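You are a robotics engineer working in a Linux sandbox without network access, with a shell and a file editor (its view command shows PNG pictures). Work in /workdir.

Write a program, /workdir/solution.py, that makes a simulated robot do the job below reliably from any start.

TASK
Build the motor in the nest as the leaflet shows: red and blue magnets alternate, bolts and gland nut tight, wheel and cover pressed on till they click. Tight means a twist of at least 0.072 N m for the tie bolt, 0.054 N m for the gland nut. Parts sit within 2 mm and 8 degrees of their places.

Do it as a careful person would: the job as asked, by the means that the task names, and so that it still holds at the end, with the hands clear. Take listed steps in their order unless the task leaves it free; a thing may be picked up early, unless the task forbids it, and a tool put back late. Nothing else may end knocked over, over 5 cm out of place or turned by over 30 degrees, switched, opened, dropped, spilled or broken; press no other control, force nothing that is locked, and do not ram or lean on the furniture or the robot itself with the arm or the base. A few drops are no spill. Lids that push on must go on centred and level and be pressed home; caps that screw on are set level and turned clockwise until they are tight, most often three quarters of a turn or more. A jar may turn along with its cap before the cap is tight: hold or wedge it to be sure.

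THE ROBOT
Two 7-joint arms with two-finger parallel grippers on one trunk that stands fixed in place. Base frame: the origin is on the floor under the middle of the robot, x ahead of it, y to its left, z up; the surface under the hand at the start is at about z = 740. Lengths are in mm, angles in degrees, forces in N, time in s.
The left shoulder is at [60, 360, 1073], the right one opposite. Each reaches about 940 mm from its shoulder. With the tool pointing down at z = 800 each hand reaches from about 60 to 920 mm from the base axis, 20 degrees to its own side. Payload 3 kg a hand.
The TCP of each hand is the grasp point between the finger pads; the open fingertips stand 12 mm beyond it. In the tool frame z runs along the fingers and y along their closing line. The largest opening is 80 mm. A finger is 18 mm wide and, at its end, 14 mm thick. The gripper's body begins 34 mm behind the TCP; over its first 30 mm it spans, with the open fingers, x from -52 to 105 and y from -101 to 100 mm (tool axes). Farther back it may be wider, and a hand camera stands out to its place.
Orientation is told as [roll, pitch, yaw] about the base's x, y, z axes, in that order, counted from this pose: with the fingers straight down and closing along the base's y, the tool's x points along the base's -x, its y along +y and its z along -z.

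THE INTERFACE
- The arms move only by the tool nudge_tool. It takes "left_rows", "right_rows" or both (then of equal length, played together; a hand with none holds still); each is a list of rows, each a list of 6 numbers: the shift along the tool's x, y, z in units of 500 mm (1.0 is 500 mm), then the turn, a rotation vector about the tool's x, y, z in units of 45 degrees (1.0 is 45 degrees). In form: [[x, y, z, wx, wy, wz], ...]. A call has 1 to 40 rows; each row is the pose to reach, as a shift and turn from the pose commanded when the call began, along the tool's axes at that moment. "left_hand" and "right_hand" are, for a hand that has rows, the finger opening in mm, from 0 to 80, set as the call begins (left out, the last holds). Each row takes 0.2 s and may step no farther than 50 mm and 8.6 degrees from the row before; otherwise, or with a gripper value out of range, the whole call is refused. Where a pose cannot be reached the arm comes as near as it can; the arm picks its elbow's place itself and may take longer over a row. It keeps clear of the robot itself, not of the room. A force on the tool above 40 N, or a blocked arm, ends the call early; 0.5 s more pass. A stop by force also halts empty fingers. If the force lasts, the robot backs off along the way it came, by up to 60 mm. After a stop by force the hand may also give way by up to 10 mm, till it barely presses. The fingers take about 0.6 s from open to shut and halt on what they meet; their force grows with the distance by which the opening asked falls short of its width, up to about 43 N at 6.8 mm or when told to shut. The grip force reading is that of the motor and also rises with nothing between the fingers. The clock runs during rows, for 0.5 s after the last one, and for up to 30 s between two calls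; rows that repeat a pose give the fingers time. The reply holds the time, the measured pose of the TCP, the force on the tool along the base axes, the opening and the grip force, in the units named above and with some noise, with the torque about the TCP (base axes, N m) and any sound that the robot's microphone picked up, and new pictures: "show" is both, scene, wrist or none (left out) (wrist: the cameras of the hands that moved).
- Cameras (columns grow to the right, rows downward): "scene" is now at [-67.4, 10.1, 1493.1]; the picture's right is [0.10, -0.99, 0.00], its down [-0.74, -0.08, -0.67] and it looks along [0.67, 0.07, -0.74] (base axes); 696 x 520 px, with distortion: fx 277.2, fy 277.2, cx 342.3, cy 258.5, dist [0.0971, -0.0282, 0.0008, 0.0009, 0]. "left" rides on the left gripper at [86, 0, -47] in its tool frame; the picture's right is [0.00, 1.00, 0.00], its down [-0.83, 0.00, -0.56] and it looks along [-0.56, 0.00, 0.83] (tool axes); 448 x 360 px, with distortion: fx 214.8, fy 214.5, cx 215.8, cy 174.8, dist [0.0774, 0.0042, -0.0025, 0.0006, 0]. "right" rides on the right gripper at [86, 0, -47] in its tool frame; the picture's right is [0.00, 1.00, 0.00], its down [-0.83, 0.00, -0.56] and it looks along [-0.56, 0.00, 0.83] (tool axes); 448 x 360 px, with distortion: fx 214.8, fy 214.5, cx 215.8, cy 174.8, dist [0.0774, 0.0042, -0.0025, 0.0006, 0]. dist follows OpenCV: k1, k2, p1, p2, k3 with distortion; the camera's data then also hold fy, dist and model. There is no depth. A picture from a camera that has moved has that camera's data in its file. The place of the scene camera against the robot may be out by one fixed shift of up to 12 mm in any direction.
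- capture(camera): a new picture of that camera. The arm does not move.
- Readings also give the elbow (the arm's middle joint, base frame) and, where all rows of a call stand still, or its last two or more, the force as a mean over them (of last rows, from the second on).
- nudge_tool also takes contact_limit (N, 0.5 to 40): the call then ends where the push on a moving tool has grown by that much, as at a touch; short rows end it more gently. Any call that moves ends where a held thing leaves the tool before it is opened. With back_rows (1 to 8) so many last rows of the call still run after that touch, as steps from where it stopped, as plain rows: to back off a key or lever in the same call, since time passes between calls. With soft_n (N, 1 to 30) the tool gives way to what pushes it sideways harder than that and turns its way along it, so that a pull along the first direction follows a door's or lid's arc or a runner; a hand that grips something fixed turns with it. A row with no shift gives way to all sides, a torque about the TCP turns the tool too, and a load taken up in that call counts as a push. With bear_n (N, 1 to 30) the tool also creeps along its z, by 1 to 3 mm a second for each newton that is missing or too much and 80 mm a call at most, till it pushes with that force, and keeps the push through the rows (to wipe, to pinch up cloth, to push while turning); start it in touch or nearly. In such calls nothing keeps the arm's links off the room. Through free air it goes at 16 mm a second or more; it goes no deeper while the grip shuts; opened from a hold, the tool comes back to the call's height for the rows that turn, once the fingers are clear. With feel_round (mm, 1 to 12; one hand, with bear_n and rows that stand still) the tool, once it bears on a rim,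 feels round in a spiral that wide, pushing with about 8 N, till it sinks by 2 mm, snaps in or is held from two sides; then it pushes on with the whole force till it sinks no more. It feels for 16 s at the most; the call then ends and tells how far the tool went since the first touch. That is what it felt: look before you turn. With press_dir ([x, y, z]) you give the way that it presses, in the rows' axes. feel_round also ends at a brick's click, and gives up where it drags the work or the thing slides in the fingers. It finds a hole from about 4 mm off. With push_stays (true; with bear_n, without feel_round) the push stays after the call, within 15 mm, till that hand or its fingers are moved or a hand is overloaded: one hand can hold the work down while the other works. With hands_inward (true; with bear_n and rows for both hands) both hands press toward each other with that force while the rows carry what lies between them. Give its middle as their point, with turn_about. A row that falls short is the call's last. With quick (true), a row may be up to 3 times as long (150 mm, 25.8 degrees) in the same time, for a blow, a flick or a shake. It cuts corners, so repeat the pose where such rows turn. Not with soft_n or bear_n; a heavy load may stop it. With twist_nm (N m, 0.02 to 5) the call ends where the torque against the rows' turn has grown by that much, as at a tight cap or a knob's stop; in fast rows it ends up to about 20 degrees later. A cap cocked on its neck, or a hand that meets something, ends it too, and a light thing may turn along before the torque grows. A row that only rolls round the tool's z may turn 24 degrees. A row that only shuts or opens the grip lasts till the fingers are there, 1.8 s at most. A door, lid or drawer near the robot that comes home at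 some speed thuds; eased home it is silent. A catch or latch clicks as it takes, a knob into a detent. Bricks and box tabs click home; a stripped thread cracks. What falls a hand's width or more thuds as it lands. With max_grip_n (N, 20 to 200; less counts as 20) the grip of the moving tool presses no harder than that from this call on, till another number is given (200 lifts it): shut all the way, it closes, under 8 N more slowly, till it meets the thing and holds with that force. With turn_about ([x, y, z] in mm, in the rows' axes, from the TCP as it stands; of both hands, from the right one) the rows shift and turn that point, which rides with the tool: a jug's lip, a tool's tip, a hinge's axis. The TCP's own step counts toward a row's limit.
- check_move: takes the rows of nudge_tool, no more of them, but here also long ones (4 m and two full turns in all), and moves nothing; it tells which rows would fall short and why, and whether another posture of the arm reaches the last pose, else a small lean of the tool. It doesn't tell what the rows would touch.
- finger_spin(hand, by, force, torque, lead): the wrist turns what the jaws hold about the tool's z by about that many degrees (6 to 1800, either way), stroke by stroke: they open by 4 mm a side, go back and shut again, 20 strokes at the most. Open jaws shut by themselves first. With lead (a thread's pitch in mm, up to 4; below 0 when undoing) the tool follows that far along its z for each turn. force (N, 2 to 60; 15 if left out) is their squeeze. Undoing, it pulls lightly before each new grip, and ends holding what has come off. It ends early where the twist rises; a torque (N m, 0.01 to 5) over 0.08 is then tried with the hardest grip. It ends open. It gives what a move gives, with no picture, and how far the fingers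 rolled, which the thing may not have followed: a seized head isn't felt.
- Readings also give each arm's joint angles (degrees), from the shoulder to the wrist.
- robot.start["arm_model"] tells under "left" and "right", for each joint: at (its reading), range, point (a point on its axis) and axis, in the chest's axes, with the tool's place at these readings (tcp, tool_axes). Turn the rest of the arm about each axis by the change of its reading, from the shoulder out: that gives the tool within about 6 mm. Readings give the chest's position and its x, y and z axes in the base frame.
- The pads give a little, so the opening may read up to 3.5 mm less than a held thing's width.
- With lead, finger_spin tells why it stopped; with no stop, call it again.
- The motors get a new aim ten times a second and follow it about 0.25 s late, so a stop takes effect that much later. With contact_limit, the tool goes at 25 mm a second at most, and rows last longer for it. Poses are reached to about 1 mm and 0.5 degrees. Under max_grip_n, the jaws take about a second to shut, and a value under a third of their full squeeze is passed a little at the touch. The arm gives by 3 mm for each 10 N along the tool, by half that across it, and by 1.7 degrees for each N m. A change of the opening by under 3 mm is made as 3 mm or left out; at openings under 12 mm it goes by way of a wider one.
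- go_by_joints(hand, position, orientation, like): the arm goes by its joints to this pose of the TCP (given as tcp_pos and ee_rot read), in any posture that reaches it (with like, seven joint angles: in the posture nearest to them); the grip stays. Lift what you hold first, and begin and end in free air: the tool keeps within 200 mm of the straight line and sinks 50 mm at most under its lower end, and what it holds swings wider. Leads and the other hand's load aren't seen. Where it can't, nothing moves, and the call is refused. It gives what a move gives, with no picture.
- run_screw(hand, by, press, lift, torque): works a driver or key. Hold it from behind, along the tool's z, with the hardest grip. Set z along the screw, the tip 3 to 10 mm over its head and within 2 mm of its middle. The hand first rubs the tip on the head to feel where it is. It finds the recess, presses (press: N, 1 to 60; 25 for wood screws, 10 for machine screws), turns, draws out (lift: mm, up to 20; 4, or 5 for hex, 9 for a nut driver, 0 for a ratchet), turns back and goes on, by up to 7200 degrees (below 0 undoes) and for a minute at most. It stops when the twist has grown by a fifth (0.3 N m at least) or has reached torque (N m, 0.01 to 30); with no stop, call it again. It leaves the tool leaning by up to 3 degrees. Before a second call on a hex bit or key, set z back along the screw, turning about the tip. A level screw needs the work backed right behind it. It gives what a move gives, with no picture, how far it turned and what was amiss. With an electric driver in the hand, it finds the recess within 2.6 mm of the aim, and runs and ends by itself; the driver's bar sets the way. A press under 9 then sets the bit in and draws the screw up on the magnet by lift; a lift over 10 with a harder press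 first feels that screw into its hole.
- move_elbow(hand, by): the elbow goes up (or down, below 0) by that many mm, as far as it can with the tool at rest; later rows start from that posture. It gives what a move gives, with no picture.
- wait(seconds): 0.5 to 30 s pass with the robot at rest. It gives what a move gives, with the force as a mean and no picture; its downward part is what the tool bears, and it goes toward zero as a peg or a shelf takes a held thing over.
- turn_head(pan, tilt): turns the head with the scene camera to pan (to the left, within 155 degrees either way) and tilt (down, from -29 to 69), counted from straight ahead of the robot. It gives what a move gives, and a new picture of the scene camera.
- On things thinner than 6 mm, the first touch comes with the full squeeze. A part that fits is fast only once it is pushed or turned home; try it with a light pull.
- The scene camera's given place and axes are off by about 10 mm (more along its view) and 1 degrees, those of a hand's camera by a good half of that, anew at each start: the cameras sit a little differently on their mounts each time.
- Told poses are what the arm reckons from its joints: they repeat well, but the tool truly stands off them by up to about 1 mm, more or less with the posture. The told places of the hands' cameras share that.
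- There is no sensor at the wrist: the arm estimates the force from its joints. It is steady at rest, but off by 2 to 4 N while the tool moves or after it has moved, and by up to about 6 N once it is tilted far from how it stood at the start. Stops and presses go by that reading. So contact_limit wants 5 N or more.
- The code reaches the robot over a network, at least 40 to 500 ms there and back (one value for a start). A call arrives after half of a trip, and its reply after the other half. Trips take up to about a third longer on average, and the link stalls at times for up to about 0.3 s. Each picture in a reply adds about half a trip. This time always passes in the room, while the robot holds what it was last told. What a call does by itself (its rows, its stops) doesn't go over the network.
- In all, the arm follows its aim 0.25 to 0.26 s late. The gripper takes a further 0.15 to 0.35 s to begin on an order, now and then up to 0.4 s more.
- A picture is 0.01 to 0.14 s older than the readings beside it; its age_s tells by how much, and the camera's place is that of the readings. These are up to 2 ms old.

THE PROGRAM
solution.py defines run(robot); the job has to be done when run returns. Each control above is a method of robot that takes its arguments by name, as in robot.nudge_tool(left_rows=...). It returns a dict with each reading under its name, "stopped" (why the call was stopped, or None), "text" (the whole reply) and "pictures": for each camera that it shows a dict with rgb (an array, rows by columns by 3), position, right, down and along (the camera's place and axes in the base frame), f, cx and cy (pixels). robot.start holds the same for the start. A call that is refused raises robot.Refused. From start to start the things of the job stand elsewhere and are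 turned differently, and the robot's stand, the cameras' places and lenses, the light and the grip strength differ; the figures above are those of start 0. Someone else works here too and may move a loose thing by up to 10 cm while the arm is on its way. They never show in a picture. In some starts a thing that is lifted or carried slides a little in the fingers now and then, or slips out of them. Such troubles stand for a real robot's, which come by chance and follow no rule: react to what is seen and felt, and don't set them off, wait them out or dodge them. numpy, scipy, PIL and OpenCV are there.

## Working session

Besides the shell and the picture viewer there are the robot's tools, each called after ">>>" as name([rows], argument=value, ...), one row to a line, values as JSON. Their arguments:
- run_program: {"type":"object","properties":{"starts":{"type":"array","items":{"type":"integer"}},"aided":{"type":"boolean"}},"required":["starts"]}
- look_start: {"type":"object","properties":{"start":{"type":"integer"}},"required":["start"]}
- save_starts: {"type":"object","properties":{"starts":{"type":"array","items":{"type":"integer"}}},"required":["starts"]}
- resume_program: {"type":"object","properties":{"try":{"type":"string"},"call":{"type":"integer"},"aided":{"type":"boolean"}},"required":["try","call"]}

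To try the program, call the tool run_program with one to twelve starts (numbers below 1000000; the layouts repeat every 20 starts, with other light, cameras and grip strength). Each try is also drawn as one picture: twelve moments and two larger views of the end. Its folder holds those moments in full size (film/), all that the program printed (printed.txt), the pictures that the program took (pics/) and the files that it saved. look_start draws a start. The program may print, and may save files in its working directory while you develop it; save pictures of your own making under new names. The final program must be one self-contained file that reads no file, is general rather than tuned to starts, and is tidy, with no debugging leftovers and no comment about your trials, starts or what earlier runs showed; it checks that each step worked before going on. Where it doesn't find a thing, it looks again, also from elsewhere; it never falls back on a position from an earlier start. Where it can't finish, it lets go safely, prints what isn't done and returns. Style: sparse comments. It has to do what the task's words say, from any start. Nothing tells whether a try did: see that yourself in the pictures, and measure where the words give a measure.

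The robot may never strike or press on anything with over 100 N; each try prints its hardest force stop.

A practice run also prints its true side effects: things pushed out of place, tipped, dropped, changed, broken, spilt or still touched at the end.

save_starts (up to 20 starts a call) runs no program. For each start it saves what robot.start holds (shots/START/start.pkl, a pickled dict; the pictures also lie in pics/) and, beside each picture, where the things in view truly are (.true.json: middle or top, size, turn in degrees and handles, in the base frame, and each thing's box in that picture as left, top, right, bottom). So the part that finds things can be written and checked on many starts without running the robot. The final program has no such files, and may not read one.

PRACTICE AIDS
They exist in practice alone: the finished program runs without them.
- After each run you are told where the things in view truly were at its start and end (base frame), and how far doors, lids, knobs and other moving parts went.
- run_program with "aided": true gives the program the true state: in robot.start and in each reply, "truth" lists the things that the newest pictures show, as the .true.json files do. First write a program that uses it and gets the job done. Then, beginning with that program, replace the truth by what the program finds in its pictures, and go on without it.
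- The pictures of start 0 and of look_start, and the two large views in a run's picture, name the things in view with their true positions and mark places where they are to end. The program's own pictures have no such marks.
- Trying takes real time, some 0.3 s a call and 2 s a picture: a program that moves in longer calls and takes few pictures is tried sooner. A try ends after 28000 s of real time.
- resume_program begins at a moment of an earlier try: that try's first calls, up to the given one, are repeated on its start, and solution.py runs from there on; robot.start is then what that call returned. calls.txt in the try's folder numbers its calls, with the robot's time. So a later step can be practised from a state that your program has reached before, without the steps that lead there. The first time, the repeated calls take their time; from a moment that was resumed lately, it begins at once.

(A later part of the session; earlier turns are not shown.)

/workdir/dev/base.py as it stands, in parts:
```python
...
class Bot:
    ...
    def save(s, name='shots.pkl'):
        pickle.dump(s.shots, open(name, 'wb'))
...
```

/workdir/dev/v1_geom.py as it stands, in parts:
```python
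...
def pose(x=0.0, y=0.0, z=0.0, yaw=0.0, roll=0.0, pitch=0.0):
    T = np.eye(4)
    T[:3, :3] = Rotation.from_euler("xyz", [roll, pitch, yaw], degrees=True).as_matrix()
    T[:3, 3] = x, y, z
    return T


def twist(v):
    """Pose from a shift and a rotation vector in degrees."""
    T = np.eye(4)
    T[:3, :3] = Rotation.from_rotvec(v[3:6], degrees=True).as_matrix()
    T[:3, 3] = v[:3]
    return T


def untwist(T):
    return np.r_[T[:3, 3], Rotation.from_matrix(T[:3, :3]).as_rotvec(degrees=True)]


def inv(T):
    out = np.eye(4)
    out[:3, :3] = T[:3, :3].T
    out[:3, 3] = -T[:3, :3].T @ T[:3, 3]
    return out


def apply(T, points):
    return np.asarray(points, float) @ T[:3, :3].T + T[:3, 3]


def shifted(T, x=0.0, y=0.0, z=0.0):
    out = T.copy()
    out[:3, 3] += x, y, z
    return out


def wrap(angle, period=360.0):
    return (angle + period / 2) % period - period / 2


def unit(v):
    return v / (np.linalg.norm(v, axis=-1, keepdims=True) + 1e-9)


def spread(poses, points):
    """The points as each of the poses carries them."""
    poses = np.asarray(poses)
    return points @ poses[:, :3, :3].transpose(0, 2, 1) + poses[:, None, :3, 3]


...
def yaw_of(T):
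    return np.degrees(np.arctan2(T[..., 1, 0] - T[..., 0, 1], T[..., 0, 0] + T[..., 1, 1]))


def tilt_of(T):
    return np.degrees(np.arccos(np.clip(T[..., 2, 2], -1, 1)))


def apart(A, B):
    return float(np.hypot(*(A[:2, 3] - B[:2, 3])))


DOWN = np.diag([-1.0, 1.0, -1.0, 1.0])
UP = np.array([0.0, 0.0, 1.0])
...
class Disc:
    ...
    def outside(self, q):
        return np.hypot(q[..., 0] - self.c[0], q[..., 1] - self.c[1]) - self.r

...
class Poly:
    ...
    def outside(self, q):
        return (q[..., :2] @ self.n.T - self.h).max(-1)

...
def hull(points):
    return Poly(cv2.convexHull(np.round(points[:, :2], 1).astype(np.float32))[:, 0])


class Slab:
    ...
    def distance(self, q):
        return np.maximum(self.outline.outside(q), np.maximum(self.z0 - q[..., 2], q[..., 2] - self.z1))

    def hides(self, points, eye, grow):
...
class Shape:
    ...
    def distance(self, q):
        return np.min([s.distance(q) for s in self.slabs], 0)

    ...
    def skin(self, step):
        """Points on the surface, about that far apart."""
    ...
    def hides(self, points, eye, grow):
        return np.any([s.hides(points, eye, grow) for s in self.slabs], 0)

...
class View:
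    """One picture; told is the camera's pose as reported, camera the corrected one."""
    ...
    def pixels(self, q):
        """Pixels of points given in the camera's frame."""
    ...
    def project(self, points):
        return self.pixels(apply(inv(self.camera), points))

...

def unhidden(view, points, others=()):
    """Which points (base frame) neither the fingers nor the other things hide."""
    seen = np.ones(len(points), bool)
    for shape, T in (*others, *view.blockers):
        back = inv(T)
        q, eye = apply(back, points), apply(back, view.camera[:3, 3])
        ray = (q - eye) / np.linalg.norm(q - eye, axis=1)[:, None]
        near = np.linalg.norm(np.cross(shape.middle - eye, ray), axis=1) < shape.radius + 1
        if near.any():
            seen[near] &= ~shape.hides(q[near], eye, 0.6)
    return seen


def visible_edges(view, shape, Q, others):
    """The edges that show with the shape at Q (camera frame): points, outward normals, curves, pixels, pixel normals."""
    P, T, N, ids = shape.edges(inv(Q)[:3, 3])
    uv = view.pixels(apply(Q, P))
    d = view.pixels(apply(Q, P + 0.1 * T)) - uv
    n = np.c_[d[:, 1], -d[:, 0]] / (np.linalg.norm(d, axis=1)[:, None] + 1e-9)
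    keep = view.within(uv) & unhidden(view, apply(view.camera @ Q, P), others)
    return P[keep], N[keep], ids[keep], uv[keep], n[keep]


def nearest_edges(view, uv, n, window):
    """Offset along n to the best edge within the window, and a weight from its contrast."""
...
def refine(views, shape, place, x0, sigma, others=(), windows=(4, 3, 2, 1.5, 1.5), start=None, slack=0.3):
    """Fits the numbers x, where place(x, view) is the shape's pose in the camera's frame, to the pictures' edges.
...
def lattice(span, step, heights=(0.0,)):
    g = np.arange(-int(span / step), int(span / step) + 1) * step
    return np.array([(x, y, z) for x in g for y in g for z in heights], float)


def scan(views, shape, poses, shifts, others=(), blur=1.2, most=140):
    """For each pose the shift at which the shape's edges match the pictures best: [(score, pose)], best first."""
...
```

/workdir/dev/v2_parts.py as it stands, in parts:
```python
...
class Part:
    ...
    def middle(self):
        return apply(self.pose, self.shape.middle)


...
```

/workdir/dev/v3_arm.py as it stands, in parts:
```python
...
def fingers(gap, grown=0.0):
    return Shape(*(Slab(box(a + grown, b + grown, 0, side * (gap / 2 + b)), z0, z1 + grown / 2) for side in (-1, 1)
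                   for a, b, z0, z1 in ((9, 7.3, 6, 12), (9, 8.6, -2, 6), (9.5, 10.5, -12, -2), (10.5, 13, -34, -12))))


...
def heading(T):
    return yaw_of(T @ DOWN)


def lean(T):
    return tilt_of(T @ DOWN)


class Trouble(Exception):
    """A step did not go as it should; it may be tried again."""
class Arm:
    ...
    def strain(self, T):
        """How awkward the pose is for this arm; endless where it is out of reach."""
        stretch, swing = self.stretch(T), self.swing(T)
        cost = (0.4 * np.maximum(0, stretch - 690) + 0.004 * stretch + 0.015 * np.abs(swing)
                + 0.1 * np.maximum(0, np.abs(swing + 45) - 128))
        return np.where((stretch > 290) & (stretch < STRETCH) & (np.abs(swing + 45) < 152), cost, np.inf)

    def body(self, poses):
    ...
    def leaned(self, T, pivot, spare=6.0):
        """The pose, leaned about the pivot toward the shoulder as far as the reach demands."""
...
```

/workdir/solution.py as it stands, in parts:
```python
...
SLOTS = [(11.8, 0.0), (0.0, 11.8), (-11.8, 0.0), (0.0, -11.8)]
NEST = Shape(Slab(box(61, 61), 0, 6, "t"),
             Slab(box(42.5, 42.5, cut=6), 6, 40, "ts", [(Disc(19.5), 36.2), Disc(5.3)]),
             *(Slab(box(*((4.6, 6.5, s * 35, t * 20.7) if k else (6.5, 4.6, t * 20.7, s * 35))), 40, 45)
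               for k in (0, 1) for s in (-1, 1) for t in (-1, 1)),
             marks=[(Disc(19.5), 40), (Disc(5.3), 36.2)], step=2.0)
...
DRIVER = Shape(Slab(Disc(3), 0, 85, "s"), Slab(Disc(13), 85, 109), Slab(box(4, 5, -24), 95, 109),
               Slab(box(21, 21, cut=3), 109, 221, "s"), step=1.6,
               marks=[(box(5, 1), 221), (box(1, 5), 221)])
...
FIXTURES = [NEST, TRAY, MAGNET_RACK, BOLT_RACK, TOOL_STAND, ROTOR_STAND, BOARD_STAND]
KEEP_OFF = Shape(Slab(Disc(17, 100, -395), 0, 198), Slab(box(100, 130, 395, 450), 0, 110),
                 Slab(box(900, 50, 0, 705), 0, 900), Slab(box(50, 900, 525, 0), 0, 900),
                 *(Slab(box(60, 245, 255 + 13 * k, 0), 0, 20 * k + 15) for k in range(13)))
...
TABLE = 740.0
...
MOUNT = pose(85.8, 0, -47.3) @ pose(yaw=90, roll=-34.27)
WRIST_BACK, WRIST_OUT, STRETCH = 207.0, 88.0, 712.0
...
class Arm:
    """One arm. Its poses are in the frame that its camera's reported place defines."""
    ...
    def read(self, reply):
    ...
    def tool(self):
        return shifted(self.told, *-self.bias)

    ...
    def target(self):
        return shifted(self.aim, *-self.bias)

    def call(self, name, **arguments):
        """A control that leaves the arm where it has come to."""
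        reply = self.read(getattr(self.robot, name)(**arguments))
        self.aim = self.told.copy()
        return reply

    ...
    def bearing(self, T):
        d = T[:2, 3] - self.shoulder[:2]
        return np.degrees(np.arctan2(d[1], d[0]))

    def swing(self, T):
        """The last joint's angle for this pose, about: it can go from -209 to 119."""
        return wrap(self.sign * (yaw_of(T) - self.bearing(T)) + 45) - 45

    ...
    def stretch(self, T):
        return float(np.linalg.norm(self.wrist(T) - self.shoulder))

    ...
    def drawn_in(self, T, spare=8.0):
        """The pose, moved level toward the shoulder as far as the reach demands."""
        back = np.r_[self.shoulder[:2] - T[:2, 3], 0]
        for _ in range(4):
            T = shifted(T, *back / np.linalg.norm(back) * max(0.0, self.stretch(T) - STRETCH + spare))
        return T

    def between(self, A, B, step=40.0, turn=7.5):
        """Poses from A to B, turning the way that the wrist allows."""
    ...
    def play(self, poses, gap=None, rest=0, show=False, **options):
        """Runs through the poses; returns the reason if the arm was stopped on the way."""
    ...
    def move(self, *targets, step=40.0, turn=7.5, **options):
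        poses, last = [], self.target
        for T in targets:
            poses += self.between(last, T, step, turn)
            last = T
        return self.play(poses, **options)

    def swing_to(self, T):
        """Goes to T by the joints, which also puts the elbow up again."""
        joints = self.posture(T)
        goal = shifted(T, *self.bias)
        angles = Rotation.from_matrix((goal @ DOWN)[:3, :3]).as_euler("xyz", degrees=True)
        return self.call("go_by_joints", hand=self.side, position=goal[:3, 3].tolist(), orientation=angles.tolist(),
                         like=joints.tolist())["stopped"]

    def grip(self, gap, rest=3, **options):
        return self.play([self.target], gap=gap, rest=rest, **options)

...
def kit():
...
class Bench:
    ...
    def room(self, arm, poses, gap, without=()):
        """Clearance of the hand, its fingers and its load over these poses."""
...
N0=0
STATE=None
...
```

```bash
cd /workdir/dev; python3 - <<'E'
s=open('v1_geom.py').read()
i=s.index('def unhidden(view'); j=s.index('def visible_edges')
s=s[:i]+'''def unhidden(points, eye, things):
    """Which points none of the things (shape, pose) hides from the eye."""
    seen = np.ones(len(points), bool)
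    for shape, T in things:
        back = inv(T)
        q, e = apply(back, points), apply(back, eye)
        near = np.linalg.norm(np.cross(shape.middle - e, unit(q - e)), axis=1) < shape.radius + 1
        if near.any():
            seen[near] &= ~shape.hides(q[near], e, 0.6)
    return seen


'''+s[j:]
s=s.replace("unhidden(view, apply(view.camera @ Q, P), others)","unhidden(apply(view.camera @ Q, P), view.camera[:3, 3], (*others, *view.blockers))")
open('v1_geom.py','w').write(s)
E
cat > v4_bench.py <<'E'


# ---------------------------------------------------------------- moving about the bench

class Bench:
    """What is known to stand where, and moves that keep clear of it."""

    def __init__(self, robot):
        self.robot = robot
        self.arms = [Arm(robot, "left"), Arm(robot, "right")]
        self.parts = kit()
        self.nest = None

    def other(self, arm):
        return self.arms[arm is self.arms[0]]

    def things(self, *without):
        return [(shape, self.nest) for shape in FIXTURES] + [
            (p.shape, p.pose) for p in self.parts.values() if p.pose is not None and p not in without]

    def around(self, point, *without):
        return [(shape, T) for shape, T in self.things(*without) if shape.distance(apply(inv(T), point)) < 130]

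    def rise(self, points, side, above, *without):
        """How far each set of points has to rise to clear all things by these margins."""
        x, y, z = np.moveaxis(points, -1, 0)
        need = TABLE + above - z
        low, high = points.min((0, 1)), points.max((0, 1))
        for shape, T in self.things(*without) + [(KEEP_OFF, self.nest)]:
            for slab in shape.slabs:
                corners = apply(T, slab.points)
                a, b = corners.min(0) - side, corners.max(0) + (side, side, above)
                if (b < low).any() or (a[:2] > high[:2]).any():
                    continue
                near = (z < b[2]) & (x > a[0]) & (x < b[0]) & (y > a[1]) & (y < b[1])
                if near.any():
                    near[near] = hull(corners).outside(points[near]) < side
                    need[near] = np.maximum(need[near], b[2] - z[near])
        return need.max(-1)

    def bulk(self, arm, poses, gap):
        """Points on the hand, its fingers and its load at these poses."""
        points = [fingers(round(gap)).skin(8)]
        if arm.part:
            points.append(apply(inv(arm.grasp), arm.part.shape.skin(8)))
        return np.concatenate([arm.body(poses), spread(poses, np.vstack(points))], 1)

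    def route(self, arm, T, gap):
        """Rows that go up, across and down to T; a load is carried no higher than it must be."""
        A = arm.target
        line = np.array([A] + arm.between(A, T, 10.0, 2.5))
        floor = 25 if arm.part or apart(A, T) < 130 else 135
        poses, z = line, line[:, 2, 3].copy()
        if arm.part and apart(A, T) > 60:
            z[1:-1] = z.min()
        along = np.linspace(0, max(apart(A, T), 4.0 * len(line)), len(line))
        fall = np.maximum(0, np.abs(along[:, None] - along) - 20)
        for _ in range(3):
            poses = np.array([arm.drawn_in(shifted(P, z=h - P[2, 3]), 0) for P, h in zip(line, z)])
            points = self.bulk(arm, poses, gap)
            need = np.maximum(self.rise(points, 12, 14), TABLE + floor - points[..., 2].min(1))
            z = ((z + np.maximum(need, 0))[None] - fall).max(1)
            z = np.minimum(np.maximum.accumulate(z), np.maximum.accumulate(z[::-1])[::-1])
            if need.max() < 1:
                break
        if z.max() > max(TABLE + 480, A[2, 3] + 1):
            raise Trouble(f"the {arm.side} hand has no free way")
        poses = [arm.drawn_in(shifted(P, z=h - P[2, 3]), 0) for P, h in zip(line, z)]
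        step = 30.0 if arm.part else 45.0
        rows = arm.between(A, poses[0], step / 2) + poses[:1] if z[0] > A[2, 3] + 1 else [A]
        for P, following in zip(poses, poses[1:] + [None]):
            jump = following is not None and untwist(inv(rows[-1]) @ following)
            if following is None or np.linalg.norm(jump[:3]) > step or np.linalg.norm(jump[3:]) > 7.7:
                rows += arm.between(rows[-1], P, 48.0, 8.4)
        return rows + (poses[-1:] * 2 + arm.between(poses[-1], T, step / 2) if z[-1] > T[2, 3] + 1 else [T])

    def travel(self, arm, T, gap=None, **options):
        if abs(arm.joints[2]) > 22 and not arm.part:
            aim = arm.aim
            arm.call("move_elbow", by=150)
            arm.aim = aim
        rows = self.route(arm, T, max(arm.gap, gap or 0))
        if gap is not None and gap > arm.opening + 1:
            rows = self.clear_first(arm, rows, gap)
        stopped = arm.play(rows, gap=gap, **options)
        if stopped:
            raise Trouble(f"the {arm.side} arm was stopped on its way ({stopped})")

    def clear_first(self, arm, rows, gap):
        """Plays the rows up to where the fingers have room to open that far, and returns the rest."""
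        tight = self.rise(spread([arm.target] + rows, fingers(round(gap)).skin(8)), 4, 4) > 0
        n = min(int(np.argmin(tight)), len(rows) - 1)
        if n:
            arm.play(rows[:n])
        return rows[n:]

    def send_home(self, arm):
        if np.abs(untwist(inv(arm.home) @ arm.tool)).max() > 20:
            if arm.target[2, 3] < 1040:
                self.travel(arm, arm.drawn_in(pose(*arm.target[:2, 3], 1060, heading(arm.target)) @ DOWN, 15))
            arm.swing_to(arm.home)

    def look(self, arm, T, gap=None):
        self.travel(arm, T, gap, rest=3, show=True)
        return arm.view()

    def viewpoint(self, arm, point, facing, height=115.0, slant=22.0, *without):
        """A free pose in reach from which the camera sees the point from about that direction and height."""
        poses, costs, things = [], [], self.around(point, *without)
        for turn, extra, less in itertools.product((0, 25, -25, 50, -50, 90, -90), (0, 25, 55, 100, 160), (0, 16)):
            h = height + extra
            ahead = MOUNT[0, 3] - h * np.tan(np.radians(slant - less))
            T = arm.leaned(pose(*point, facing + turn) @ pose(ahead, 0, h + MOUNT[2, 3]) @ DOWN, point)
            poses.append(T)
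            costs.append(0.6 * abs(turn) + 0.4 * extra + 0.5 * less + 0.3 * lean(T) + 0.5 * arm.strain(T))
        costs = np.where(self.rise(self.bulk(arm, poses, 80), 15, 16) > 0, np.inf, costs)
        order = [i for i in np.argsort(costs) if np.isfinite(costs[i])]
        if not order:
            raise Trouble(f"the {arm.side} hand cannot get a view")
        open_ones = (i for i in order if unhidden(np.array([point]), (poses[i] @ MOUNT)[:3, 3], things)[0])
        return poses[next(open_ones, order[0])]

    def sideways(self, arm, T):
        """The direction square to the pose's that leaves the wrist most room."""
        return heading(T) - arm.sign * 90 * np.sign(arm.swing(T) + 45)
E
cat > v6_hands.py <<'E'


# ---------------------------------------------------------------- taking things

@functools.lru_cache(None)
def grasps(part):
    """All tool poses, in the part's frame, at which only the pads touch it; their holds; which suit for placing."""
    found = []
    for hold, pitch in itertools.product(part.holds, range(-180, 180, 10)):
        near = HAND_SKIN[np.linalg.norm(HAND_SKIN, axis=1) < 125]
        pads = fingers(round(hold.width + 2.5)).skin(4)
        for jaw in hold.jaws or range(0, 360, 15):
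            G = pose(z=hold.z, yaw=jaw) @ pose(pitch=pitch) @ DOWN @ pose(z=-hold.short)
            if hold.jaws or not jaw:
                free = part.shape.distance(apply(G, pads)).min() > 0.2 and part.shape.distance(apply(G, near)).min() > 3
            if free:
                found.append((G, hold, hold.placing and abs(pitch) <= (0 if part.shape is DRIVER else 30)))
    return tuple(np.array(column) for column in zip(*found))


class Plan:
    def __init__(self, cost, arm, part_pose, grasp, hold, placing, opening):
        self.cost, self.arm, self.pose, self.grasp, self.hold = cost, arm, part_pose, grasp, hold
        self.placing, self.opening = placing, opening


class Hands(Sight):
    def guises(self, part):
        """The poses in which the part looks as it does now."""
        P = part.pose
        if not part.period and 6 < tilt_of(P) < 174:
            P = P @ pose(yaw=np.degrees(np.arctan2(P[2, 1], P[2, 0])))
        return [P, P @ pose(z=part.shape.height, roll=180)] if part.flips else [P]

    def crowding(self, arm, poses, *without):
        """A cost for poses that bring the hand's body near to things."""
        body = arm.body(poses)
        return (np.where(self.rise(body, 4, 2.5, *without) > 0, np.inf, 0)
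                + 4.0 * (self.rise(body, 8, 5, *without) > 0) + 3.0 * (self.rise(body, 15, 12, *without) > 0))

    def picks(self, part, arms):
        """The ways to take the part from where it lies, best first."""
        G, holds, placing = grasps(part)
        plans = []
        for P, hold in itertools.product(self.guises(part), part.holds):
            T = P @ G
            chosen = np.flatnonzero((holds == hold) & (lean(T) < 43) & (np.abs(T[:, 2, 1]) < 0.45))
            if not len(chosen):
                continue
            T = T[chosen]
            pads = [fingers(round(hold.width + spare)).skin(5) for spare in (0, 6, 13)]
            tips = [self.rise(spread(T, p), 0.6, 0.6, part) for p in pads]
            back = np.maximum(0, np.maximum(tips[0], tips[1])) / np.cos(np.radians(lean(T)))
            T[:, :3, 3] -= back[:, None] * T[:, :3, 2]
            roomy = tips[2] < back + 0.1
            base = 0.9 * lean(T) + 2.0 * back + 3.0 * ~roomy + 40 * np.abs(T[:, 2, 1]) + 3.0 * part.holds.index(hold)
            base[hold.short + back > 11.6] = np.inf
            for arm in arms:
                cost = base + arm.strain(T)
                ok = np.flatnonzero(np.isfinite(cost))
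                if len(ok):
                    cost[ok] += self.crowding(arm, T[ok], part)
                plans += [Plan(cost[i], arm, P, inv(P) @ T[i], hold, placing[chosen[i]], hold.width + (13 if roomy[i] else 6))
                          for i in ok if np.isfinite(cost[i])]
        return sorted(plans, key=lambda plan: plan.cost)

    def goal(self, part):
        """Where the part belongs, judged from the part that it goes onto."""
        T = self.nest @ part.seat
        if part.onto:
            base = self.parts[part.onto]
            seat = self.nest @ base.seat
            turn = yaw_of(inv(seat) @ base.pose)
            B = base.pose @ pose(yaw=-turn + (wrap(turn, base.period) if base.period else 0))
            T = shifted(B, z=seat[2, 3] - B[2, 3]) @ inv(base.seat) @ part.seat
        return T

    def drop(self, part, poses, width):
        """How far over its seat the part has to be let go to keep the fingertips off the motor."""
        return np.maximum(0, np.max([self.rise(spread(poses, fingers(round(width + s)).skin(5)), 0.2, 0.7, part)
                                     for s in (1, 6)], 0))

    def placement(self, arm, part, grasp, width, start):
        """The cost of the best way to put the part in with this grasp, and its goal."""
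        goals = np.array([self.goal(part) @ pose(yaw=a) for a in range(0, 360, part.period or 15)])
        T = goals @ grasp
        cost = arm.strain(T) + 0.01 * np.abs(arm.swing(T) - arm.swing(start))
        cost[arm.stretch(pose(z=part.entry + 10) @ T) > STRETCH] = np.inf
        ok = np.flatnonzero(np.isfinite(cost))
        if len(ok):
            drop = self.drop(part, T[ok], width)
            T[ok, 2, 3] += drop
            cost[ok] += np.where(drop > part.loose, np.inf, 0.7 * drop) + self.crowding(arm, T[ok], part)
        return cost.min(), goals[cost.argmin()]

    def direct_plan(self, part, picks):
        """The best of the picks from which the part can go straight into the motor."""
        best, least, cheapest = None, np.inf, np.inf
        for plan in [p for p in picks if p.placing][:150]:
            if plan.cost + cheapest > least + 3:
                break
            cost = 0.0 if part.shape is DRIVER else self.placement(plan.arm, part, plan.grasp, plan.hold.width,
                                                                   plan.pose @ plan.grasp)[0]
            cheapest = min(cheapest, cost)
            if plan.cost + cost < least:
                best, least = plan, plan.cost + cost
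        return best

    def take(self, part, plan, views):
        """Looks once more from just above, then grips the part."""
        arm, T = plan.arm, plan.pose @ plan.grasp
        wide = min(80, plan.opening + 16)
        clear = self.rise(spread([T], fingers(round(plan.opening)).skin(5)), 10, 9)[0]
        view = self.look(arm, arm.drawn_in(shifted(T, z=max(clear, 12)), 0), wide)
        part.pose = plan.pose
        if not self.confirm(part, [*views, view], 3):
            raise Trouble(f"the {part.name} is not where it was")
        T = part.pose @ plan.grasp
        way = unit(UP - T[2, 1] * T[:3, 1])
        arm.move(shifted(T, *way * (arm.target[2, 3] - T[2, 3])), gap=plan.opening, rest=3)
        arm.move(T, contact_limit=10, rest=2)
        if np.linalg.norm(arm.tool[:3, 3] - T[:3, 3]) > 2.5:
            raise Trouble(f"the fingers were stopped short of the {part.name}")
        self.close_on(arm, part, plan.grasp @ twist(untwist(inv(T) @ arm.tool) * (1, 0, 1, 0, 1, 0)), plan.hold.width)

    def close_on(self, arm, part, grasp, width):
        arm.grip(0, rest=4)
        if not width - 4 < arm.gap < width + 2.5 or arm.gap < 1:
            arm.grip(width + 8)
            raise Trouble(f"the {part.name} was not gripped well")
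        arm.part, arm.grasp, arm.width, part.pose = part, grasp, width, None

    def let_go(self, arm, at=None):
        part, arm.part = arm.part, None
        part.pose = arm.load if at is None else at
        arm.grip(arm.width + 7, rest=4)

    def fetch(self, part):
        """Takes the part so that it can be put in; returns the arm that holds it."""
        plan = self.direct_plan(part, self.picks(part, self.arms))
        arm = plan.arm
        self.send_home(self.other(arm))
        views = [self.look(arm, self.viewpoint(arm, self.face(part), self.sideways(arm, plan.pose @ plan.grasp), 115, 22, part), 80)]
        if not self.confirm(part, views, 7):
            raise Trouble(f"the {part.name} is not where it was")
        self.take(part, plan, views)
        return arm
E
cat > v5_sight.py <<'E'


# ---------------------------------------------------------------- seeing

class Sight(Bench):
    def calibrate(self, arm):
        """Finds how the hand's camera sits, and the nest as this arm sees it, from a round of views."""
        self.send_home(self.other(arm))
        views = []
        for turn, height, ahead, tip in ((0, 230, -60, 0), (0, 160, -15, 0), (95, 160, -15, 0), (-80, 160, -15, 0),
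                                         (-80, 175, -15, 20), (-80, 175, -15, -18), (-170, 160, -15, 0), (-170, 215, 20, 0)):
            centre = pose(*self.nest[:2, 3], TABLE + 40, arm.bearing(self.nest) + arm.sign * turn)
            views.append(self.look(arm, arm.drawn_in(centre @ pose(pitch=tip) @ pose(ahead, 0, height - 40) @ DOWN), 80))
        marks = np.array([(0, 0, 40), (40, 40, 40), (-40, 40, 40), (0, -40, 40)])
        seen = [view.project(apply(scan([view], NEST, [self.nest], lattice(30, 2.0), blur=1.6)[0][1], marks)) for view in views]
        sigma = np.array([6, 6, 6, 0.8, 0.8, 0.8, 20, 20, 0.7, 3])

        def place(x, view):
            return inv(view.told @ twist(x[:6])) @ self.nest @ pose(*x[6:])

        def misfit(x):
            return np.concatenate([(v.pixels(apply(place(x, v), marks)) - uv).ravel() / 2 for v, uv in zip(views, seen)]
                                  + [x / sigma])

        first = least_squares(misfit, np.zeros(10), loss="cauchy").x
        fit = refine(views, NEST, place, np.zeros(10), sigma / 4, (), (7, 5, 4, 3, 2, 1.5, 1.5), first, 0.15)
        if fit.score < 0.4:
            raise Trouble(f"the {arm.side} camera could not be checked against the nest")
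        arm.fix, found = twist(fit.x[:6]), self.nest @ pose(*fit.x[6:])
        if arm is self.arms[0]:
            self.nest = shifted(found, z=TABLE - found[2, 3])
        change = self.nest[:3, 3] - found[:3, 3]
        arm.shift, arm.bias = arm.shift + change, arm.bias - change
        return fit

    def face(self, part):
        """The point of the part to aim the camera at."""
        points = apply(part.pose, part.shape.points)
        return np.r_[part.middle[:2], max(part.middle[2], points[:, 2].max() - 20)]

    def confirm(self, part, views, span):
        """Corrects the part's pose from the views; false if they do not show it within the span."""
        others = self.around(part.middle, part)
        turns = (-6, -3, 0, 3, 6) if part.period and span > 3 else (0,)
        T = scan(views, part.shape, [part.pose @ pose(yaw=a) for a in turns], lattice(span, 1.0), others)[0][1]
        fit = settle(views, part.shape, T, (1.5, 1.5, 0.5, 0.6, 0.6, 3), others, windows=(3, 2, 1.5, 1.5))
        if fit.score > 0.3:
            part.pose = fit.pose
        return fit.score > 0.3

    def check_grasp(self, arm, view):
        """Corrects the grasp for what the part has moved in the fingers."""
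        def place(x, _):
            return inv(view.camera) @ view.tool @ twist(x) @ inv(arm.grasp)

        fit = refine([view], arm.part.shape, place, np.zeros(6), (0.25, 0.3, 1.0, 0.7, 1.2, 0.5), windows=(3, 2, 1.5, 1.5), slack=0.15)
        arm.grasp = arm.grasp @ inv(twist(fit.x))
        return fit
E
cat > v7_job.py <<'E'


# ---------------------------------------------------------------- the job

class Job(Hands):
    def lower(self, arm, T, limit=7):
        """Goes down to T; returns how far above it the hand was stopped."""
        for _ in range(3):
            before = arm.force[2]
            if not arm.move(T, contact_limit=limit, rest=2) or arm.force[2] - before > 3:
                break
        return arm.tool[2, 3] - T[2, 3]

    def insert(self, arm):
        part = arm.part
        cost, goal = self.placement(arm, part, arm.grasp, arm.width, arm.tool)
        view = self.look(arm, shifted(goal, z=part.entry + 4) @ arm.grasp)
        self.check_grasp(arm, view)
        for attempt in range(9):
            angle = 2.4 * attempt
            T = shifted(goal, *0.45 * np.sqrt(attempt) * np.array([np.cos(angle), np.sin(angle)])) @ arm.grasp
            drop = self.drop(part, [T], arm.width)[0]
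            arm.move(shifted(T, z=part.entry + 2), step=12, rest=2)
            height = drop + self.lower(arm, shifted(T, z=drop))
            if height < max(drop + 1.2, part.loose):
                self.let_go(arm, goal)
                return
            arm.move(shifted(arm.target, z=max(4, part.entry + 4 - height)), step=6, rest=2, show=True)
            self.check_grasp(arm, arm.view())
        raise Trouble(f"the {part.name} does not go in")

    def inspect(self, arm, part):
        goal = part.pose
        point = self.face(part) + UP * 6
        first = self.viewpoint(arm, point, heading(arm.tool), 110, 30, *self.parts.values())
        views = [self.look(arm, first, 80),
                 self.look(arm, self.viewpoint(arm, point, self.sideways(arm, first), 110, 30, *self.parts.values()))]
        if part.onto:
            base = self.parts[part.onto]
            fit = settle(views, base.shape, base.pose, (0.4, 0.4, 0.3, 0.5, 0.5, 2), self.around(point, base), windows=(3, 2, 1.5, 1.5))
            base.pose = fit.pose
        fit = settle(views, part.shape, goal, (0.7, 0.7, 2, 1.5, 1.5, 3), self.around(point, part))
        part.pose, part.fitted = fit.pose if part.name in ("rotor", "shield") else goal, True
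        return fit

    def fit(self, part):
        arm = self.fetch(part)
        self.insert(arm)
        self.inspect(arm, part)
E
cat > h_dev.py <<'E'


# ================= dev harness
import pickle, time, os, traceback, builtins, warnings
np.set_printoptions(precision=2, suppress=True, linewidth=190)
_LOG = open('log.txt', 'w', buffering=1)
def print(*a): builtins.print(*a, file=_LOG)
say = builtins.print
TRUE_NAME = {"flange": "flange", "rotor": "rotor", "stator": "stator", "shield": "shield", "wheel": "wheel", "cover": "cover", "gland nut": "nut", "hall board": "board", "balance ring": "ring", "washer": "washer"}
def tn(name): return TRUE_NAME.get(name) or [w for w in ('bearing', 'magnet', 'bolt', 'driver') if w in name][0]
class Spy:
    def __init__(s, robot, n0=0):
        s._r = robot; s.start = robot.start; s.n = n0; s.truth = {}; s.latest = []; s.note(robot.start); s.Refused = robot.Refused; s.t = 0; s.hard = ''
    def note(s, o):
        if o.get('truth'):
            s.latest = o['truth']
            for t in o['truth']: s.truth[t['name']] = t
    def __getattr__(s, name):
        f = getattr(s._r, name)
        def g(**k):
            o = f(**k); s.n += 1; s.note(o); s.t = o.get('t', s.t)
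            known = ("stops so far", 'left_', 'right_', 't:', 'chest', 'head', 'left joints', 'right joints', 'truth')
            extra = [l for l in o['text'].split('\n') if not l.startswith(known) and l != s.hard]
            for l in extra:
                if l.startswith('hardest press'): s.hard = l
            if extra and name not in ('capture',):
                t = ' | '.join(extra)
                for a, b in (("; the commanded pose now lies on the row's line, as far along as the tool got", ''), ('the force on the tool changed by as much as was asked', 'touch'), ('; the commanded pose is now the measured one', ''), ('stopped in row', 'row'), (' hand)', ')')): t = t.replace(a, b)
                print(f'   [{s.n} {name.replace("nudge_tool", "")}]', t[:300])
            return o
        return g
def fmt(T): return f"({T[0,3]:.1f},{T[1,3]:.1f},{T[2,3]:.1f} y{yaw_of(T if T[2,2]>-.5 else T@DOWN):.1f} t{tilt_of(T):.1f})"
SKIP = ('robot', 'arms', 'parts')
def snapshot(job, tag):
    d = dict(parts={k: {a: getattr(p, a) for a in ('pose', 'fitted', 'seat', 'last_seen')} for k, p in job.parts.items()},
             job={k: v for k, v in job.__dict__.items() if k not in SKIP},
             arms=[{k: (v.name if k == 'part' and v else v) for k, v in a.__dict__.items() if k not in ('robot', 'reply')} for a in job.arms])
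    pickle.dump(d, open(f'state_{job.robot.n}.pkl', 'wb')); print(f'## state {job.robot.n} t={job.robot.t:.0f} {tag}')
def restore(job, d):
    for k, v in d['parts'].items(): job.parts[k].__dict__.update(v)
    job.__dict__.update(d['job'])
    for a, s in zip(job.arms, d['arms']):
        a.__dict__.update(s)
        if a.part: a.part = job.parts[a.part]
        a.reply = {}
def truths(job, name, near, within=60):
    return [t for t in job.robot.latest if t['name'].endswith(tn(name)) and np.linalg.norm(np.array(t['centre'][:2]) - near[:2]) < within]
def tt(job, name, near, within=45, rel=None):
    rel = job.nest[:3, 3] if rel is None else rel
    ts = sorted(truths(job, name, near, within), key=lambda t: np.linalg.norm(np.array(t['centre']) - near))[:1]
    return ' '.join(f"TRUE{np.round(np.array(t['centre']) - rel).astype(int).tolist()} z{t['foot_top_z'][0]-740:.0f}..{t['foot_top_z'][1]-740:.0f} y{t['yaw']:.0f} t{t['tilt']}" for t in ts)
def after(cls, name):
    def deco(hook):
        f = getattr(cls, name)
        def g(self, *a, **k):
            r = f(self, *a, **k); hook(self, r, *a, **k); return r
        setattr(cls, name, g)
    return deco
JOB = [None]
@after(Arm, 'view')
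def _(arm, v):
    job = JOB[0]
    pickle.dump(dict(f=v.f, c=v.c, dist=v.dist, told=v.told, camera=v.camera, tool=v.tool, gap=arm.gap, side=arm.side, truth=job.robot.latest, nest=job.nest, part=arm.part and arm.part.name, grasp=arm.grasp,
                     other=(job.other(arm).tool, job.other(arm).gap), png=cv2.imencode('.png', v.rgb)[1], poses={k: p.pose for k, p in job.parts.items()}), open(f'view_{job.robot.n:04d}.pkl', 'wb'))
    v.n = job.robot.n
_settle = settle
def settle(views, shape, T, *a, **k):
    fit = _settle(views, shape, T, *a, **k); LAST[:] = [fit]; return fit
LAST = []
E
cat > h_log.py <<'E'
@after(Sight, 'calibrate')
def _(job, f, arm): print('calibrated', arm.side, f.x, round(f.score, 2), 'bias', arm.bias)
@after(Sight, 'confirm')
def _(job, ok, part, views, span): print(f'   confirm v{views[-1].n}', ok, round(LAST[0].score, 2), LAST[0].x, fmt(LAST[0].pose), tt(job, part.name, apply(LAST[0].pose, part.shape.middle), rel=np.array([0, 0, 740])))
@after(Sight, 'check_grasp')
def _(job, f, arm, view): print(f'   in hand v{view.n}', round(f.score, 2), f.x, 'load', fmt(inv(job.nest) @ arm.load), tt(job, arm.part.name, apply(arm.load, arm.part.shape.middle)), 'j3', arm.joints[2])
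@after(Hands, 'close_on')
def _(job, r, arm, part, grasp, width): print('   gripped', arm.side, fmt(grasp), 'lean', round(lean(arm.tool)), 'gap', arm.gap, 'j', arm.joints)
@after(Job, 'lower')
def _(job, h, arm, T, limit=0): print(f'   lowered to {h:.1f}', fmt(inv(job.nest) @ arm.load), 'force', arm.force)
@after(Job, 'inspect')
def _(job, f, arm, part): print('   inspect', round(f.score, 2), f.x, tt(job, part.name, part.middle), '| base', part.onto and fmt(inv(job.nest) @ job.parts[part.onto].pose))
E
cat > mk.py <<'E'
import sys,os,glob,pickle,base64
src=''.join(open(f).read() for f in sorted(glob.glob('v[0-9]_*.py')))
if sys.argv[1]!='final':
    src+=open('h_dev.py').read()+open('h_log.py').read()
    if len(sys.argv)>3:
        d=glob.glob(f'../runs/{sys.argv[2]}*')[0]
        src+=f"\nimport base64\nN0={sys.argv[3]}\nSTATE=pickle.loads(base64.b64decode({base64.b64encode(open(f'{d}/state_{sys.argv[3]}.pkl','rb').read())!r}))\n"
    else: src+="\nN0=0\nSTATE=None\n"
    src+=open(sys.argv[1]).read()
open('../solution.py','w').write(src)
compile(src,'s','exec')
E
cat > x1.py <<'E'
START16 = {"flange":(412,68,-48),"stator":(430,-134,210),"shield":(508,291,-47),"rotor":(725,112,91),"wheel":(610,-397,0),"cover":(451,-458,0),"gland nut":(323,-277,0)}
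def setup(robot):
    robot=Spy(robot,N0); job=JOB[0]=Job(robot)
    if STATE: restore(job,STATE); return job
    job.nest=pose(570,-50,740)
    for arm in job.arms: job.calibrate(arm)
    for k,p in job.parts.items():
        p.pose = job.nest@p.home if p.home is not None else pose(*START16[k][:2],740,START16[k][2])
    for i,s in zip((1,2,3,4),(1,3,0,2)): job.parts[f'magnet {i}'].seat=pose(*SLOTS[s],59,90*(s+1))
    snapshot(job,'calibrated')
    return job
E
cat x1.py > x2.py; cat >> x2.py <<'E'
def run(robot):
  try:
    job=setup(robot)
    for k in list(job.parts)[:16]:
        print('==',k); job.fit(job.parts[k]); snapshot(job,k)
  except Exception as e: traceback.print_exc(file=_LOG); say('ERR',e)
E
python3 mk.py x2.py
cat > dv.py <<'E'
import pickle,os,glob,time
from PIL import Image, ImageDraw
HERE=os.path.dirname(os.path.abspath(__file__))
for f in sorted(f for f in os.listdir(HERE) if f[0]=='v' and f[1].isdigit() and f.endswith('.py')):
    exec(compile(open(os.path.join(HERE,f)).read(),f,'exec'))
np.set_printoptions(precision=2,suppress=True,linewidth=170)
def fmt(T): return f"({T[0,3]:.1f},{T[1,3]:.1f},{T[2,3]:.1f} y{yaw_of(T if T[2,2]>-.5 else T@DOWN):.1f} t{tilt_of(T):.1f})"
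def rdir(run): return glob.glob(f'/workdir/runs/{run}*')[0]
def load(run,n):
    d=pickle.load(open(f'{rdir(run)}/view_{n:04d}.pkl','rb'))
    rgb=d['rgb'] if 'rgb' in d else cv2.imdecode(d['png'],1)
    t=d['told']
    v=View(dict(rgb=rgb,f=d['f'][0],fy=d['f'][1],cx=d['c'][0],cy=d['c'][1],dist=d['dist'],right=t[:3,0],down=t[:3,1],along=t[:3,2],position=t[:3,3]))
    v.camera=d['camera']; v.tool=d['tool']; v.blockers=[(fingers(round(d['gap']),1.0),v.tool)]; v.d=d; v.n=n
    return v
def numbers(run): return sorted(int(f[-8:-4]) for f in glob.glob(f'{rdir(run)}/view_*.pkl'))
class Fake:
    Refused=Exception
    def __init__(s,n=16): s.start=pickle.load(open(f'/workdir/shots/{n}/start.pkl','rb'))
def job_at(v,layout=16):
    job=Job(Fake(layout)); job.nest=v.d['nest']
    for k,T in v.d['poses'].items(): job.parts[k].pose=T
    return job
def overlay(view,items,others=(),scale=4,half=None,lab='',gain=1.2,size=None,dots=True):
    pts=[visible_edges(view,sh,inv(view.camera)@T,others)[3] for sh,T in items]
    uv=np.vstack(pts+[view.project(apply(items[0][1],items[0][0].middle)[None])]); c=(uv.min(0)+uv.max(0))/2
    if half is None: half=int((uv.max(0)-uv.min(0)).max()/2+10)
    if size: scale=size/(2*half)
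    u0,v0=np.round(c-half).astype(int)
    im=Image.fromarray(np.clip(view.image*gain,0,255).astype('uint8')).crop((u0,v0,u0+2*half,v0+2*half)).resize((int(2*half*scale),)*2,Image.BICUBIC)
    d=ImageDraw.Draw(im)
    for p,col in zip(pts if dots else [],[(255,0,255),(0,255,255),(255,255,0),(255,0,0)]*3):
        for u,v in (p-(u0,v0)+.5)*scale: d.rectangle([u-.5,v-.5,u+.5,v+.5],fill=col)
    im=im.rotate(180); ImageDraw.Draw(im).text((3,3),lab,fill=(255,255,0)); return im
def whole(v,lab='',gain=1.1,scale=1):
    im=Image.fromarray(np.clip(v.image*gain,0,255).astype('uint8')).rotate(180); im=im.resize((int(im.size[0]*scale),int(im.size[1]*scale))); ImageDraw.Draw(im).text((3,3),lab or str(getattr(v,'n','')),fill=(255,255,0)); return im
def grid(ims,cols,out='/tmp/a.png'):
    w=max(i.size[0] for i in ims);h=max(i.size[1] for i in ims); W=Image.new('RGB',(w*min(cols,len(ims)),h*((len(ims)+cols-1)//cols)))
    for i,m in enumerate(ims): W.paste(m,((i%cols)*w,i//cols*h))
    W.save(out)
def dims(views,shape,T,others=(),window=2):
    A={}
    for v in views:
        Q=inv(v.camera)@T; P,N,ids,uv,n=visible_edges(v,shape,Q,others)
        r,w=nearest_edges(v,uv,n,window)
        a=((v.pixels(apply(Q,P+.01*N))-uv)*n).sum(1)/.01; b=((v.pixels(apply(Q,P+[0,0,.01]))-uv)*n).sum(1)/.01
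        for i in set(ids):
            k=ids==i; A.setdefault(i,[]).append(np.c_[a[k],b[k],r[k],w[k],np.hypot(P[k,0],P[k,1]),P[k,2]])
    for i in sorted(A):
        M=np.vstack(A[i]); s=np.zeros(2)
        for _ in range(8):
            w=M[:,3]/(1+((M[:,2]-M[:,:2]@s)/.6)**2)**2; s=np.linalg.solve(M[:,:2].T@(M[:,:2]*w[:,None])+np.eye(2)*.5,M[:,:2].T@(w*M[:,2]))
        print(f'   curve {i} r~{M[:,4].mean():.1f} z~{M[:,5].mean():.1f} n={len(M)} dr={s[0]:+.2f} dz={s[1]:+.2f} w={M[:,3].mean():.2f} fit={w.mean():.2f}')
E
cat > t7.py <<'E'
exec(open('dv.py').read())
exec(open('x1.py').read().split('def setup')[0])
job=Job(Fake()); job.nest=pose(570,-50,740)
for k,p in job.parts.items(): p.pose = job.nest@p.home if p.home is not None else pose(*START16[k][:2],740,START16[k][2])
for i,s in zip((1,2,3,4),(1,3,0,2)): job.parts[f'magnet {i}'].seat=pose(*SLOTS[s],59,90*(s+1))
print(len(HAND_SKIN),len(fingers(20).skin(5)),len(fingers(20).skin(8)))
for k,p in job.parts.items():
    t=time.time(); g=grasps(p); t1=time.time(); ps=job.picks(p,job.arms); t2=time.time(); pl=job.direct_plan(p,ps); t3=time.time()
    if not pl: print(k,'NO PLAN',len(ps)); 
    else:
      arm=pl.arm; c,goal=job.placement(arm,p,pl.grasp,pl.hold.width,pl.pose@pl.grasp)
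      arm.aim=pl.pose@pl.grasp; arm.part=p; arm.grasp=pl.grasp; p.pose=None
      rows=job.route(arm,shifted(goal,z=p.entry+4)@pl.grasp,pl.hold.width); t4=time.time(); arm.part=None
      print(f'{k:14} {len(g[0])} {len(ps)} t {t1-t:.1f} {t2-t1:.1f} {t3-t2:.1f} {t4-t3:.1f}',arm.side,round(pl.cost,1),fmt(pl.grasp),pl.opening,round(c,1),'drop',job.drop(p,[goal@pl.grasp],pl.hold.width),[int((r@inv(pl.grasp))[2,3]-740) for r in rows][::2])
    p.pose=job.nest@p.seat
E
python3 t7.py
```

```text
718 692 364
flange         144 56 t 0.0 0.1 0.1 0.0 right 2.0 (0.0,0.0,14.0 y90.0 t180.0) 73 3.9 drop [1.7] [11, 23, 42, 57, 57, 57, 57]
front bearing  864 222 t 0.1 0.5 0.1 0.0 left 2.2 (0.0,0.0,14.5 y-15.0 t180.0) 38.6 5.8 drop [4.7] [30, 58, 58, 58, 64, 64, 64, 55]
rotor          1296 187 t 0.2 0.1 0.1 0.0 left 2.6 (0.0,0.0,94.0 y-120.0 t180.0) 22.6 2.6 drop [0.] [13, 41, 58, 58, 61, 66, 66, 66]
magnet 1       216 23 t 0.1 0.1 0.0 0.0 right 2.7 (0.0,0.0,27.0 y90.0 t180.0) 25 16.7 drop [15.2] [16, 42, 67, 84, 116, 141, 141, 141, 117, 93]
magnet 2       216 47 t 0.1 0.1 0.0 0.0 right 2.7 (0.0,0.0,27.0 y90.0 t180.0) 25 16.7 drop [15.2] [18, 32, 65, 98, 131, 141, 141, 117, 93]
magnet 3       216 63 t 0.0 0.1 0.0 0.1 right 2.7 (0.0,0.0,27.0 y90.0 t180.0) 25 17.2 drop [15.2] [17, 30, 37, 69, 101, 132, 141, 141, 141, 129, 105]
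magnet 4       216 59 t 0.0 0.1 0.0 0.1 right 5.8 (0.0,0.0,27.0 y90.0 t180.0) 25 17.2 drop [15.2] [17, 30, 30, 43, 80, 116, 141, 141, 141, 129, 105]
balance ring   888 155 t 0.1 0.2 0.6 0.1 left 5.2 (0.0,0.0,15.8 y-15.0 t180.0) 29 5.4 drop [0.] [27, 38, 38, 41, 57, 83, 111, 140, 140, 140, 131]
stator         278 84 t 0.2 0.1 0.1 0.1 right 1.4 (0.0,0.0,51.0 y180.0 t180.0) 72.4 8.8 drop [0.] [12, 25, 30, 54, 79, 103, 128, 141, 141, 141, 141, 141, 141]
rear bearing   864 344 t 0.0 0.4 0.3 0.1 left 2.1 (0.0,0.0,11.5 y-15.0 t180.0) 38.6 5.0 drop [3.7] [27, 38, 58, 68, 95, 121, 141, 141, 141]
washer         864 273 t 0.0 0.3 0.3 0.1 left 2.1 (0.0,0.0,7.2 y0.0 t180.0) 37 6.3 drop [5.5] [29, 42, 42, 42, 42, 72, 91, 118, 145, 145, 145, 131]
shield         144 37 t 0.1 0.0 0.0 0.1 left 2.1 (0.0,0.0,15.0 y0.0 t180.0) 73 3.2 drop [0.] [12, 25, 25, 25, 34, 71, 106, 133, 141, 141, 131]
bolt 1         1920 171 t 0.1 0.3 0.2 0.0 right 2.3 (0.0,0.0,70.0 y15.0 t180.0) 21.8 6.4 drop [5.5] [18, 46, 60, 93, 124, 127, 127, 114]
bolt 2         1920 215 t 0.1 0.3 0.3 0.1 right 2.2 (0.0,0.0,70.0 y15.0 t180.0) 21.8 7.8 drop [5.5] [18, 46, 60, 89, 119, 141, 141, 141, 127]
bolt 3         1920 171 t 0.1 0.3 0.2 0.1 right 2.4 (0.0,0.0,70.0 y30.0 t180.0) 21.8 6.0 drop [5.5] [18, 46, 60, 60, 86, 117, 127, 127, 114]
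bolt 4         1920 79 t 0.1 0.2 0.1 0.1 right 3.2 (0.0,0.0,70.0 y-60.0 t180.0) 21.8 7.0 drop [5.5] [18, 46, 60, 60, 79, 113, 127, 127, 114]
driver         101 34 t 0.1 0.0 0.0 0.0 right 2.1 (0.0,0.0,199.0 y0.0 t180.0) 55 2.1 drop [0.] [18, 44, 70, 84, 84, 74]
hall board     864 62 t 0.1 0.1 0.0 0.1 right 1.6 (0.0,0.0,8.7 y0.0 t180.0) 53.6 5.1 drop [3.2] [25, 34, 34, 54, 88, 110, 138, 144, 144, 144]
wheel          864 1 t 0.0 0.1 0.0 0.1 right 45.1 (-4.9,0.0,15.5 y180.0 t150.0) 37 4.3 drop [0.] [14, 43, 73, 102, 131, 160, 160, 160, 153, 141, 141, 141, 141, 141, 131]
cover          864 138 t 0.1 0.1 0.3 0.1 right 1.3 (0.0,0.0,19.0 y-15.0 t180.0) 66.2 2.4 drop [0.] [12, 25, 25, 30, 30, 51, 79, 115, 135, 143, 143, 143]
gland nut      864 145 t 0.0 0.1 0.3 0.1 left 2.6 (0.0,0.0,14.0 y-75.0 t180.0) 36.6 2.4 drop [0.] [12, 25, 25, 39, 75, 100, 130, 153, 155, 155, 146]
```

```bash
cd /workdir/dev; python3 - <<'E'
s=open('v6_hands.py').read()
s=s.replace('''        for jaw in hold.jaws or range(0, 360, 15):
            G = pose(z=hold.z, yaw=jaw) @ pose(pitch=pitch) @ DOWN @ pose(z=-hold.short)
''','''        corner = np.clip(6.5 * np.sin(np.radians(2 * pitch)), -5, 5) * (part.shape.height < 25)
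        for jaw in hold.jaws or range(0, 360, 15):
            G = pose(z=hold.z, yaw=jaw) @ pose(pitch=pitch) @ DOWN @ pose(corner, 0, -hold.short)
''').replace("(0 if part.shape is DRIVER else 30)","(0 if part.shape is DRIVER else 40)").replace("3.0 * part.holds.index(hold)","6.0 * (hold is not part.holds[0])")
open('v6_hands.py','w').write(s)
s=open('v3_arm.py').read()
s=s.replace('''        stretch, swing = self.stretch(T), self.swing(T)
        cost = (0.4 * np.maximum(0, stretch - 690) + 0.004 * stretch + 0.015 * np.abs(swing)
                + 0.1 * np.maximum(0, np.abs(swing + 45) - 128))
        return np.where((stretch > 290) & (stretch < STRETCH) & (np.abs(swing + 45) < 152), cost, np.inf)
''','''        stretch, swing, across = self.stretch(T), np.abs(self.swing(T) + 45), -self.sign * T[..., 1, 3]
        cost = (0.4 * np.maximum(0, stretch - 690) + 0.004 * stretch + 0.015 * np.abs(self.swing(T))
                + 0.1 * np.maximum(0, swing - 128) + 0.02 * np.maximum(0, across))
        free = across < 110 + 0.6 * np.maximum(0, T[..., 0, 3] - 430)
        return np.where((stretch > 290) & (stretch < STRETCH) & (swing < 152) & free, cost, np.inf)
''')
open('v3_arm.py','w').write(s)
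E
python3 t7.py | cut -c1-120 | tail -15; python3 mk.py x2.py
```

```text
magnet 4       216 44 t 0.1 0.1 0.0 0.1 right 5.8 (0.0,0.0,27.0 y90.0 t180.0) 25 17.2 drop [15.2] [17, 30, 30, 43, 80, 1
balance ring   888 152 t 0.1 0.2 0.3 0.1 left 2.2 (0.0,0.0,7.5 y-15.0 t180.0) 45 10.4 drop [0.] [30, 43, 43, 54, 62, 91,
stator         278 42 t 0.2 0.1 0.0 0.1 right 1.4 (0.0,0.0,51.0 y180.0 t180.0) 72.4 8.8 drop [0.] [12, 25, 30, 54, 79, 1
rear bearing   864 368 t 0.0 0.4 0.3 0.1 left 2.1 (0.0,0.0,11.5 y-15.0 t180.0) 38.6 6.0 drop [3.7] [27, 38, 58, 68, 95, 
washer         864 273 t 0.1 0.3 0.3 0.1 left 2.1 (0.0,0.0,7.2 y0.0 t180.0) 37 7.3 drop [5.5] [29, 42, 42, 42, 42, 72, 9
shield         144 21 t 0.1 0.1 0.0 0.1 left 2.1 (0.0,0.0,15.0 y0.0 t180.0) 73 4.2 drop [0.] [12, 25, 25, 25, 34, 71, 10
bolt 1         1920 171 t 0.2 0.4 0.2 0.1 right 2.3 (0.0,0.0,70.0 y15.0 t180.0) 21.8 6.4 drop [5.5] [18, 46, 60, 93, 124
bolt 2         1920 215 t 0.1 0.3 0.3 0.1 right 2.2 (0.0,0.0,70.0 y15.0 t180.0) 21.8 7.8 drop [5.5] [18, 46, 60, 89, 119
bolt 3         1920 171 t 0.1 0.3 0.2 0.1 right 2.4 (0.0,0.0,70.0 y30.0 t180.0) 21.8 6.0 drop [5.5] [18, 46, 60, 60, 86,
bolt 4         1920 79 t 0.1 0.3 0.1 0.1 right 3.2 (0.0,0.0,70.0 y-60.0 t180.0) 21.8 7.0 drop [5.5] [18, 46, 60, 60, 79,
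driver         101 34 t 0.1 0.0 0.0 0.0 right 2.1 (0.0,0.0,199.0 y0.0 t180.0) 55 2.1 drop [0.] [18, 44, 70, 84, 84, 74]
hall board     864 62 t 0.1 0.1 0.0 0.1 right 1.6 (0.0,0.0,8.7 y0.0 t180.0) 53.6 5.1 drop [3.2] [25, 34, 34, 54, 88, 110
wheel          864 1 t 0.1 0.1 0.0 0.1 right 39.5 (0.8,0.0,15.6 y180.0 t150.0) 37 4.3 drop [0.] [14, 43, 73, 102, 131, 1
cover          864 138 t 0.1 0.1 0.3 0.1 right 1.3 (0.0,0.0,19.0 y-15.0 t180.0) 66.2 2.4 drop [0.] [12, 25, 25, 30, 30, 
gland nut      864 16 t 0.1 0.1 0.1 0.1 right 28.3 (-1.3,-0.3,15.7 y15.0 t150.0) 36.6 2.5 drop [0.] [12, 25, 25, 31, 67,
```

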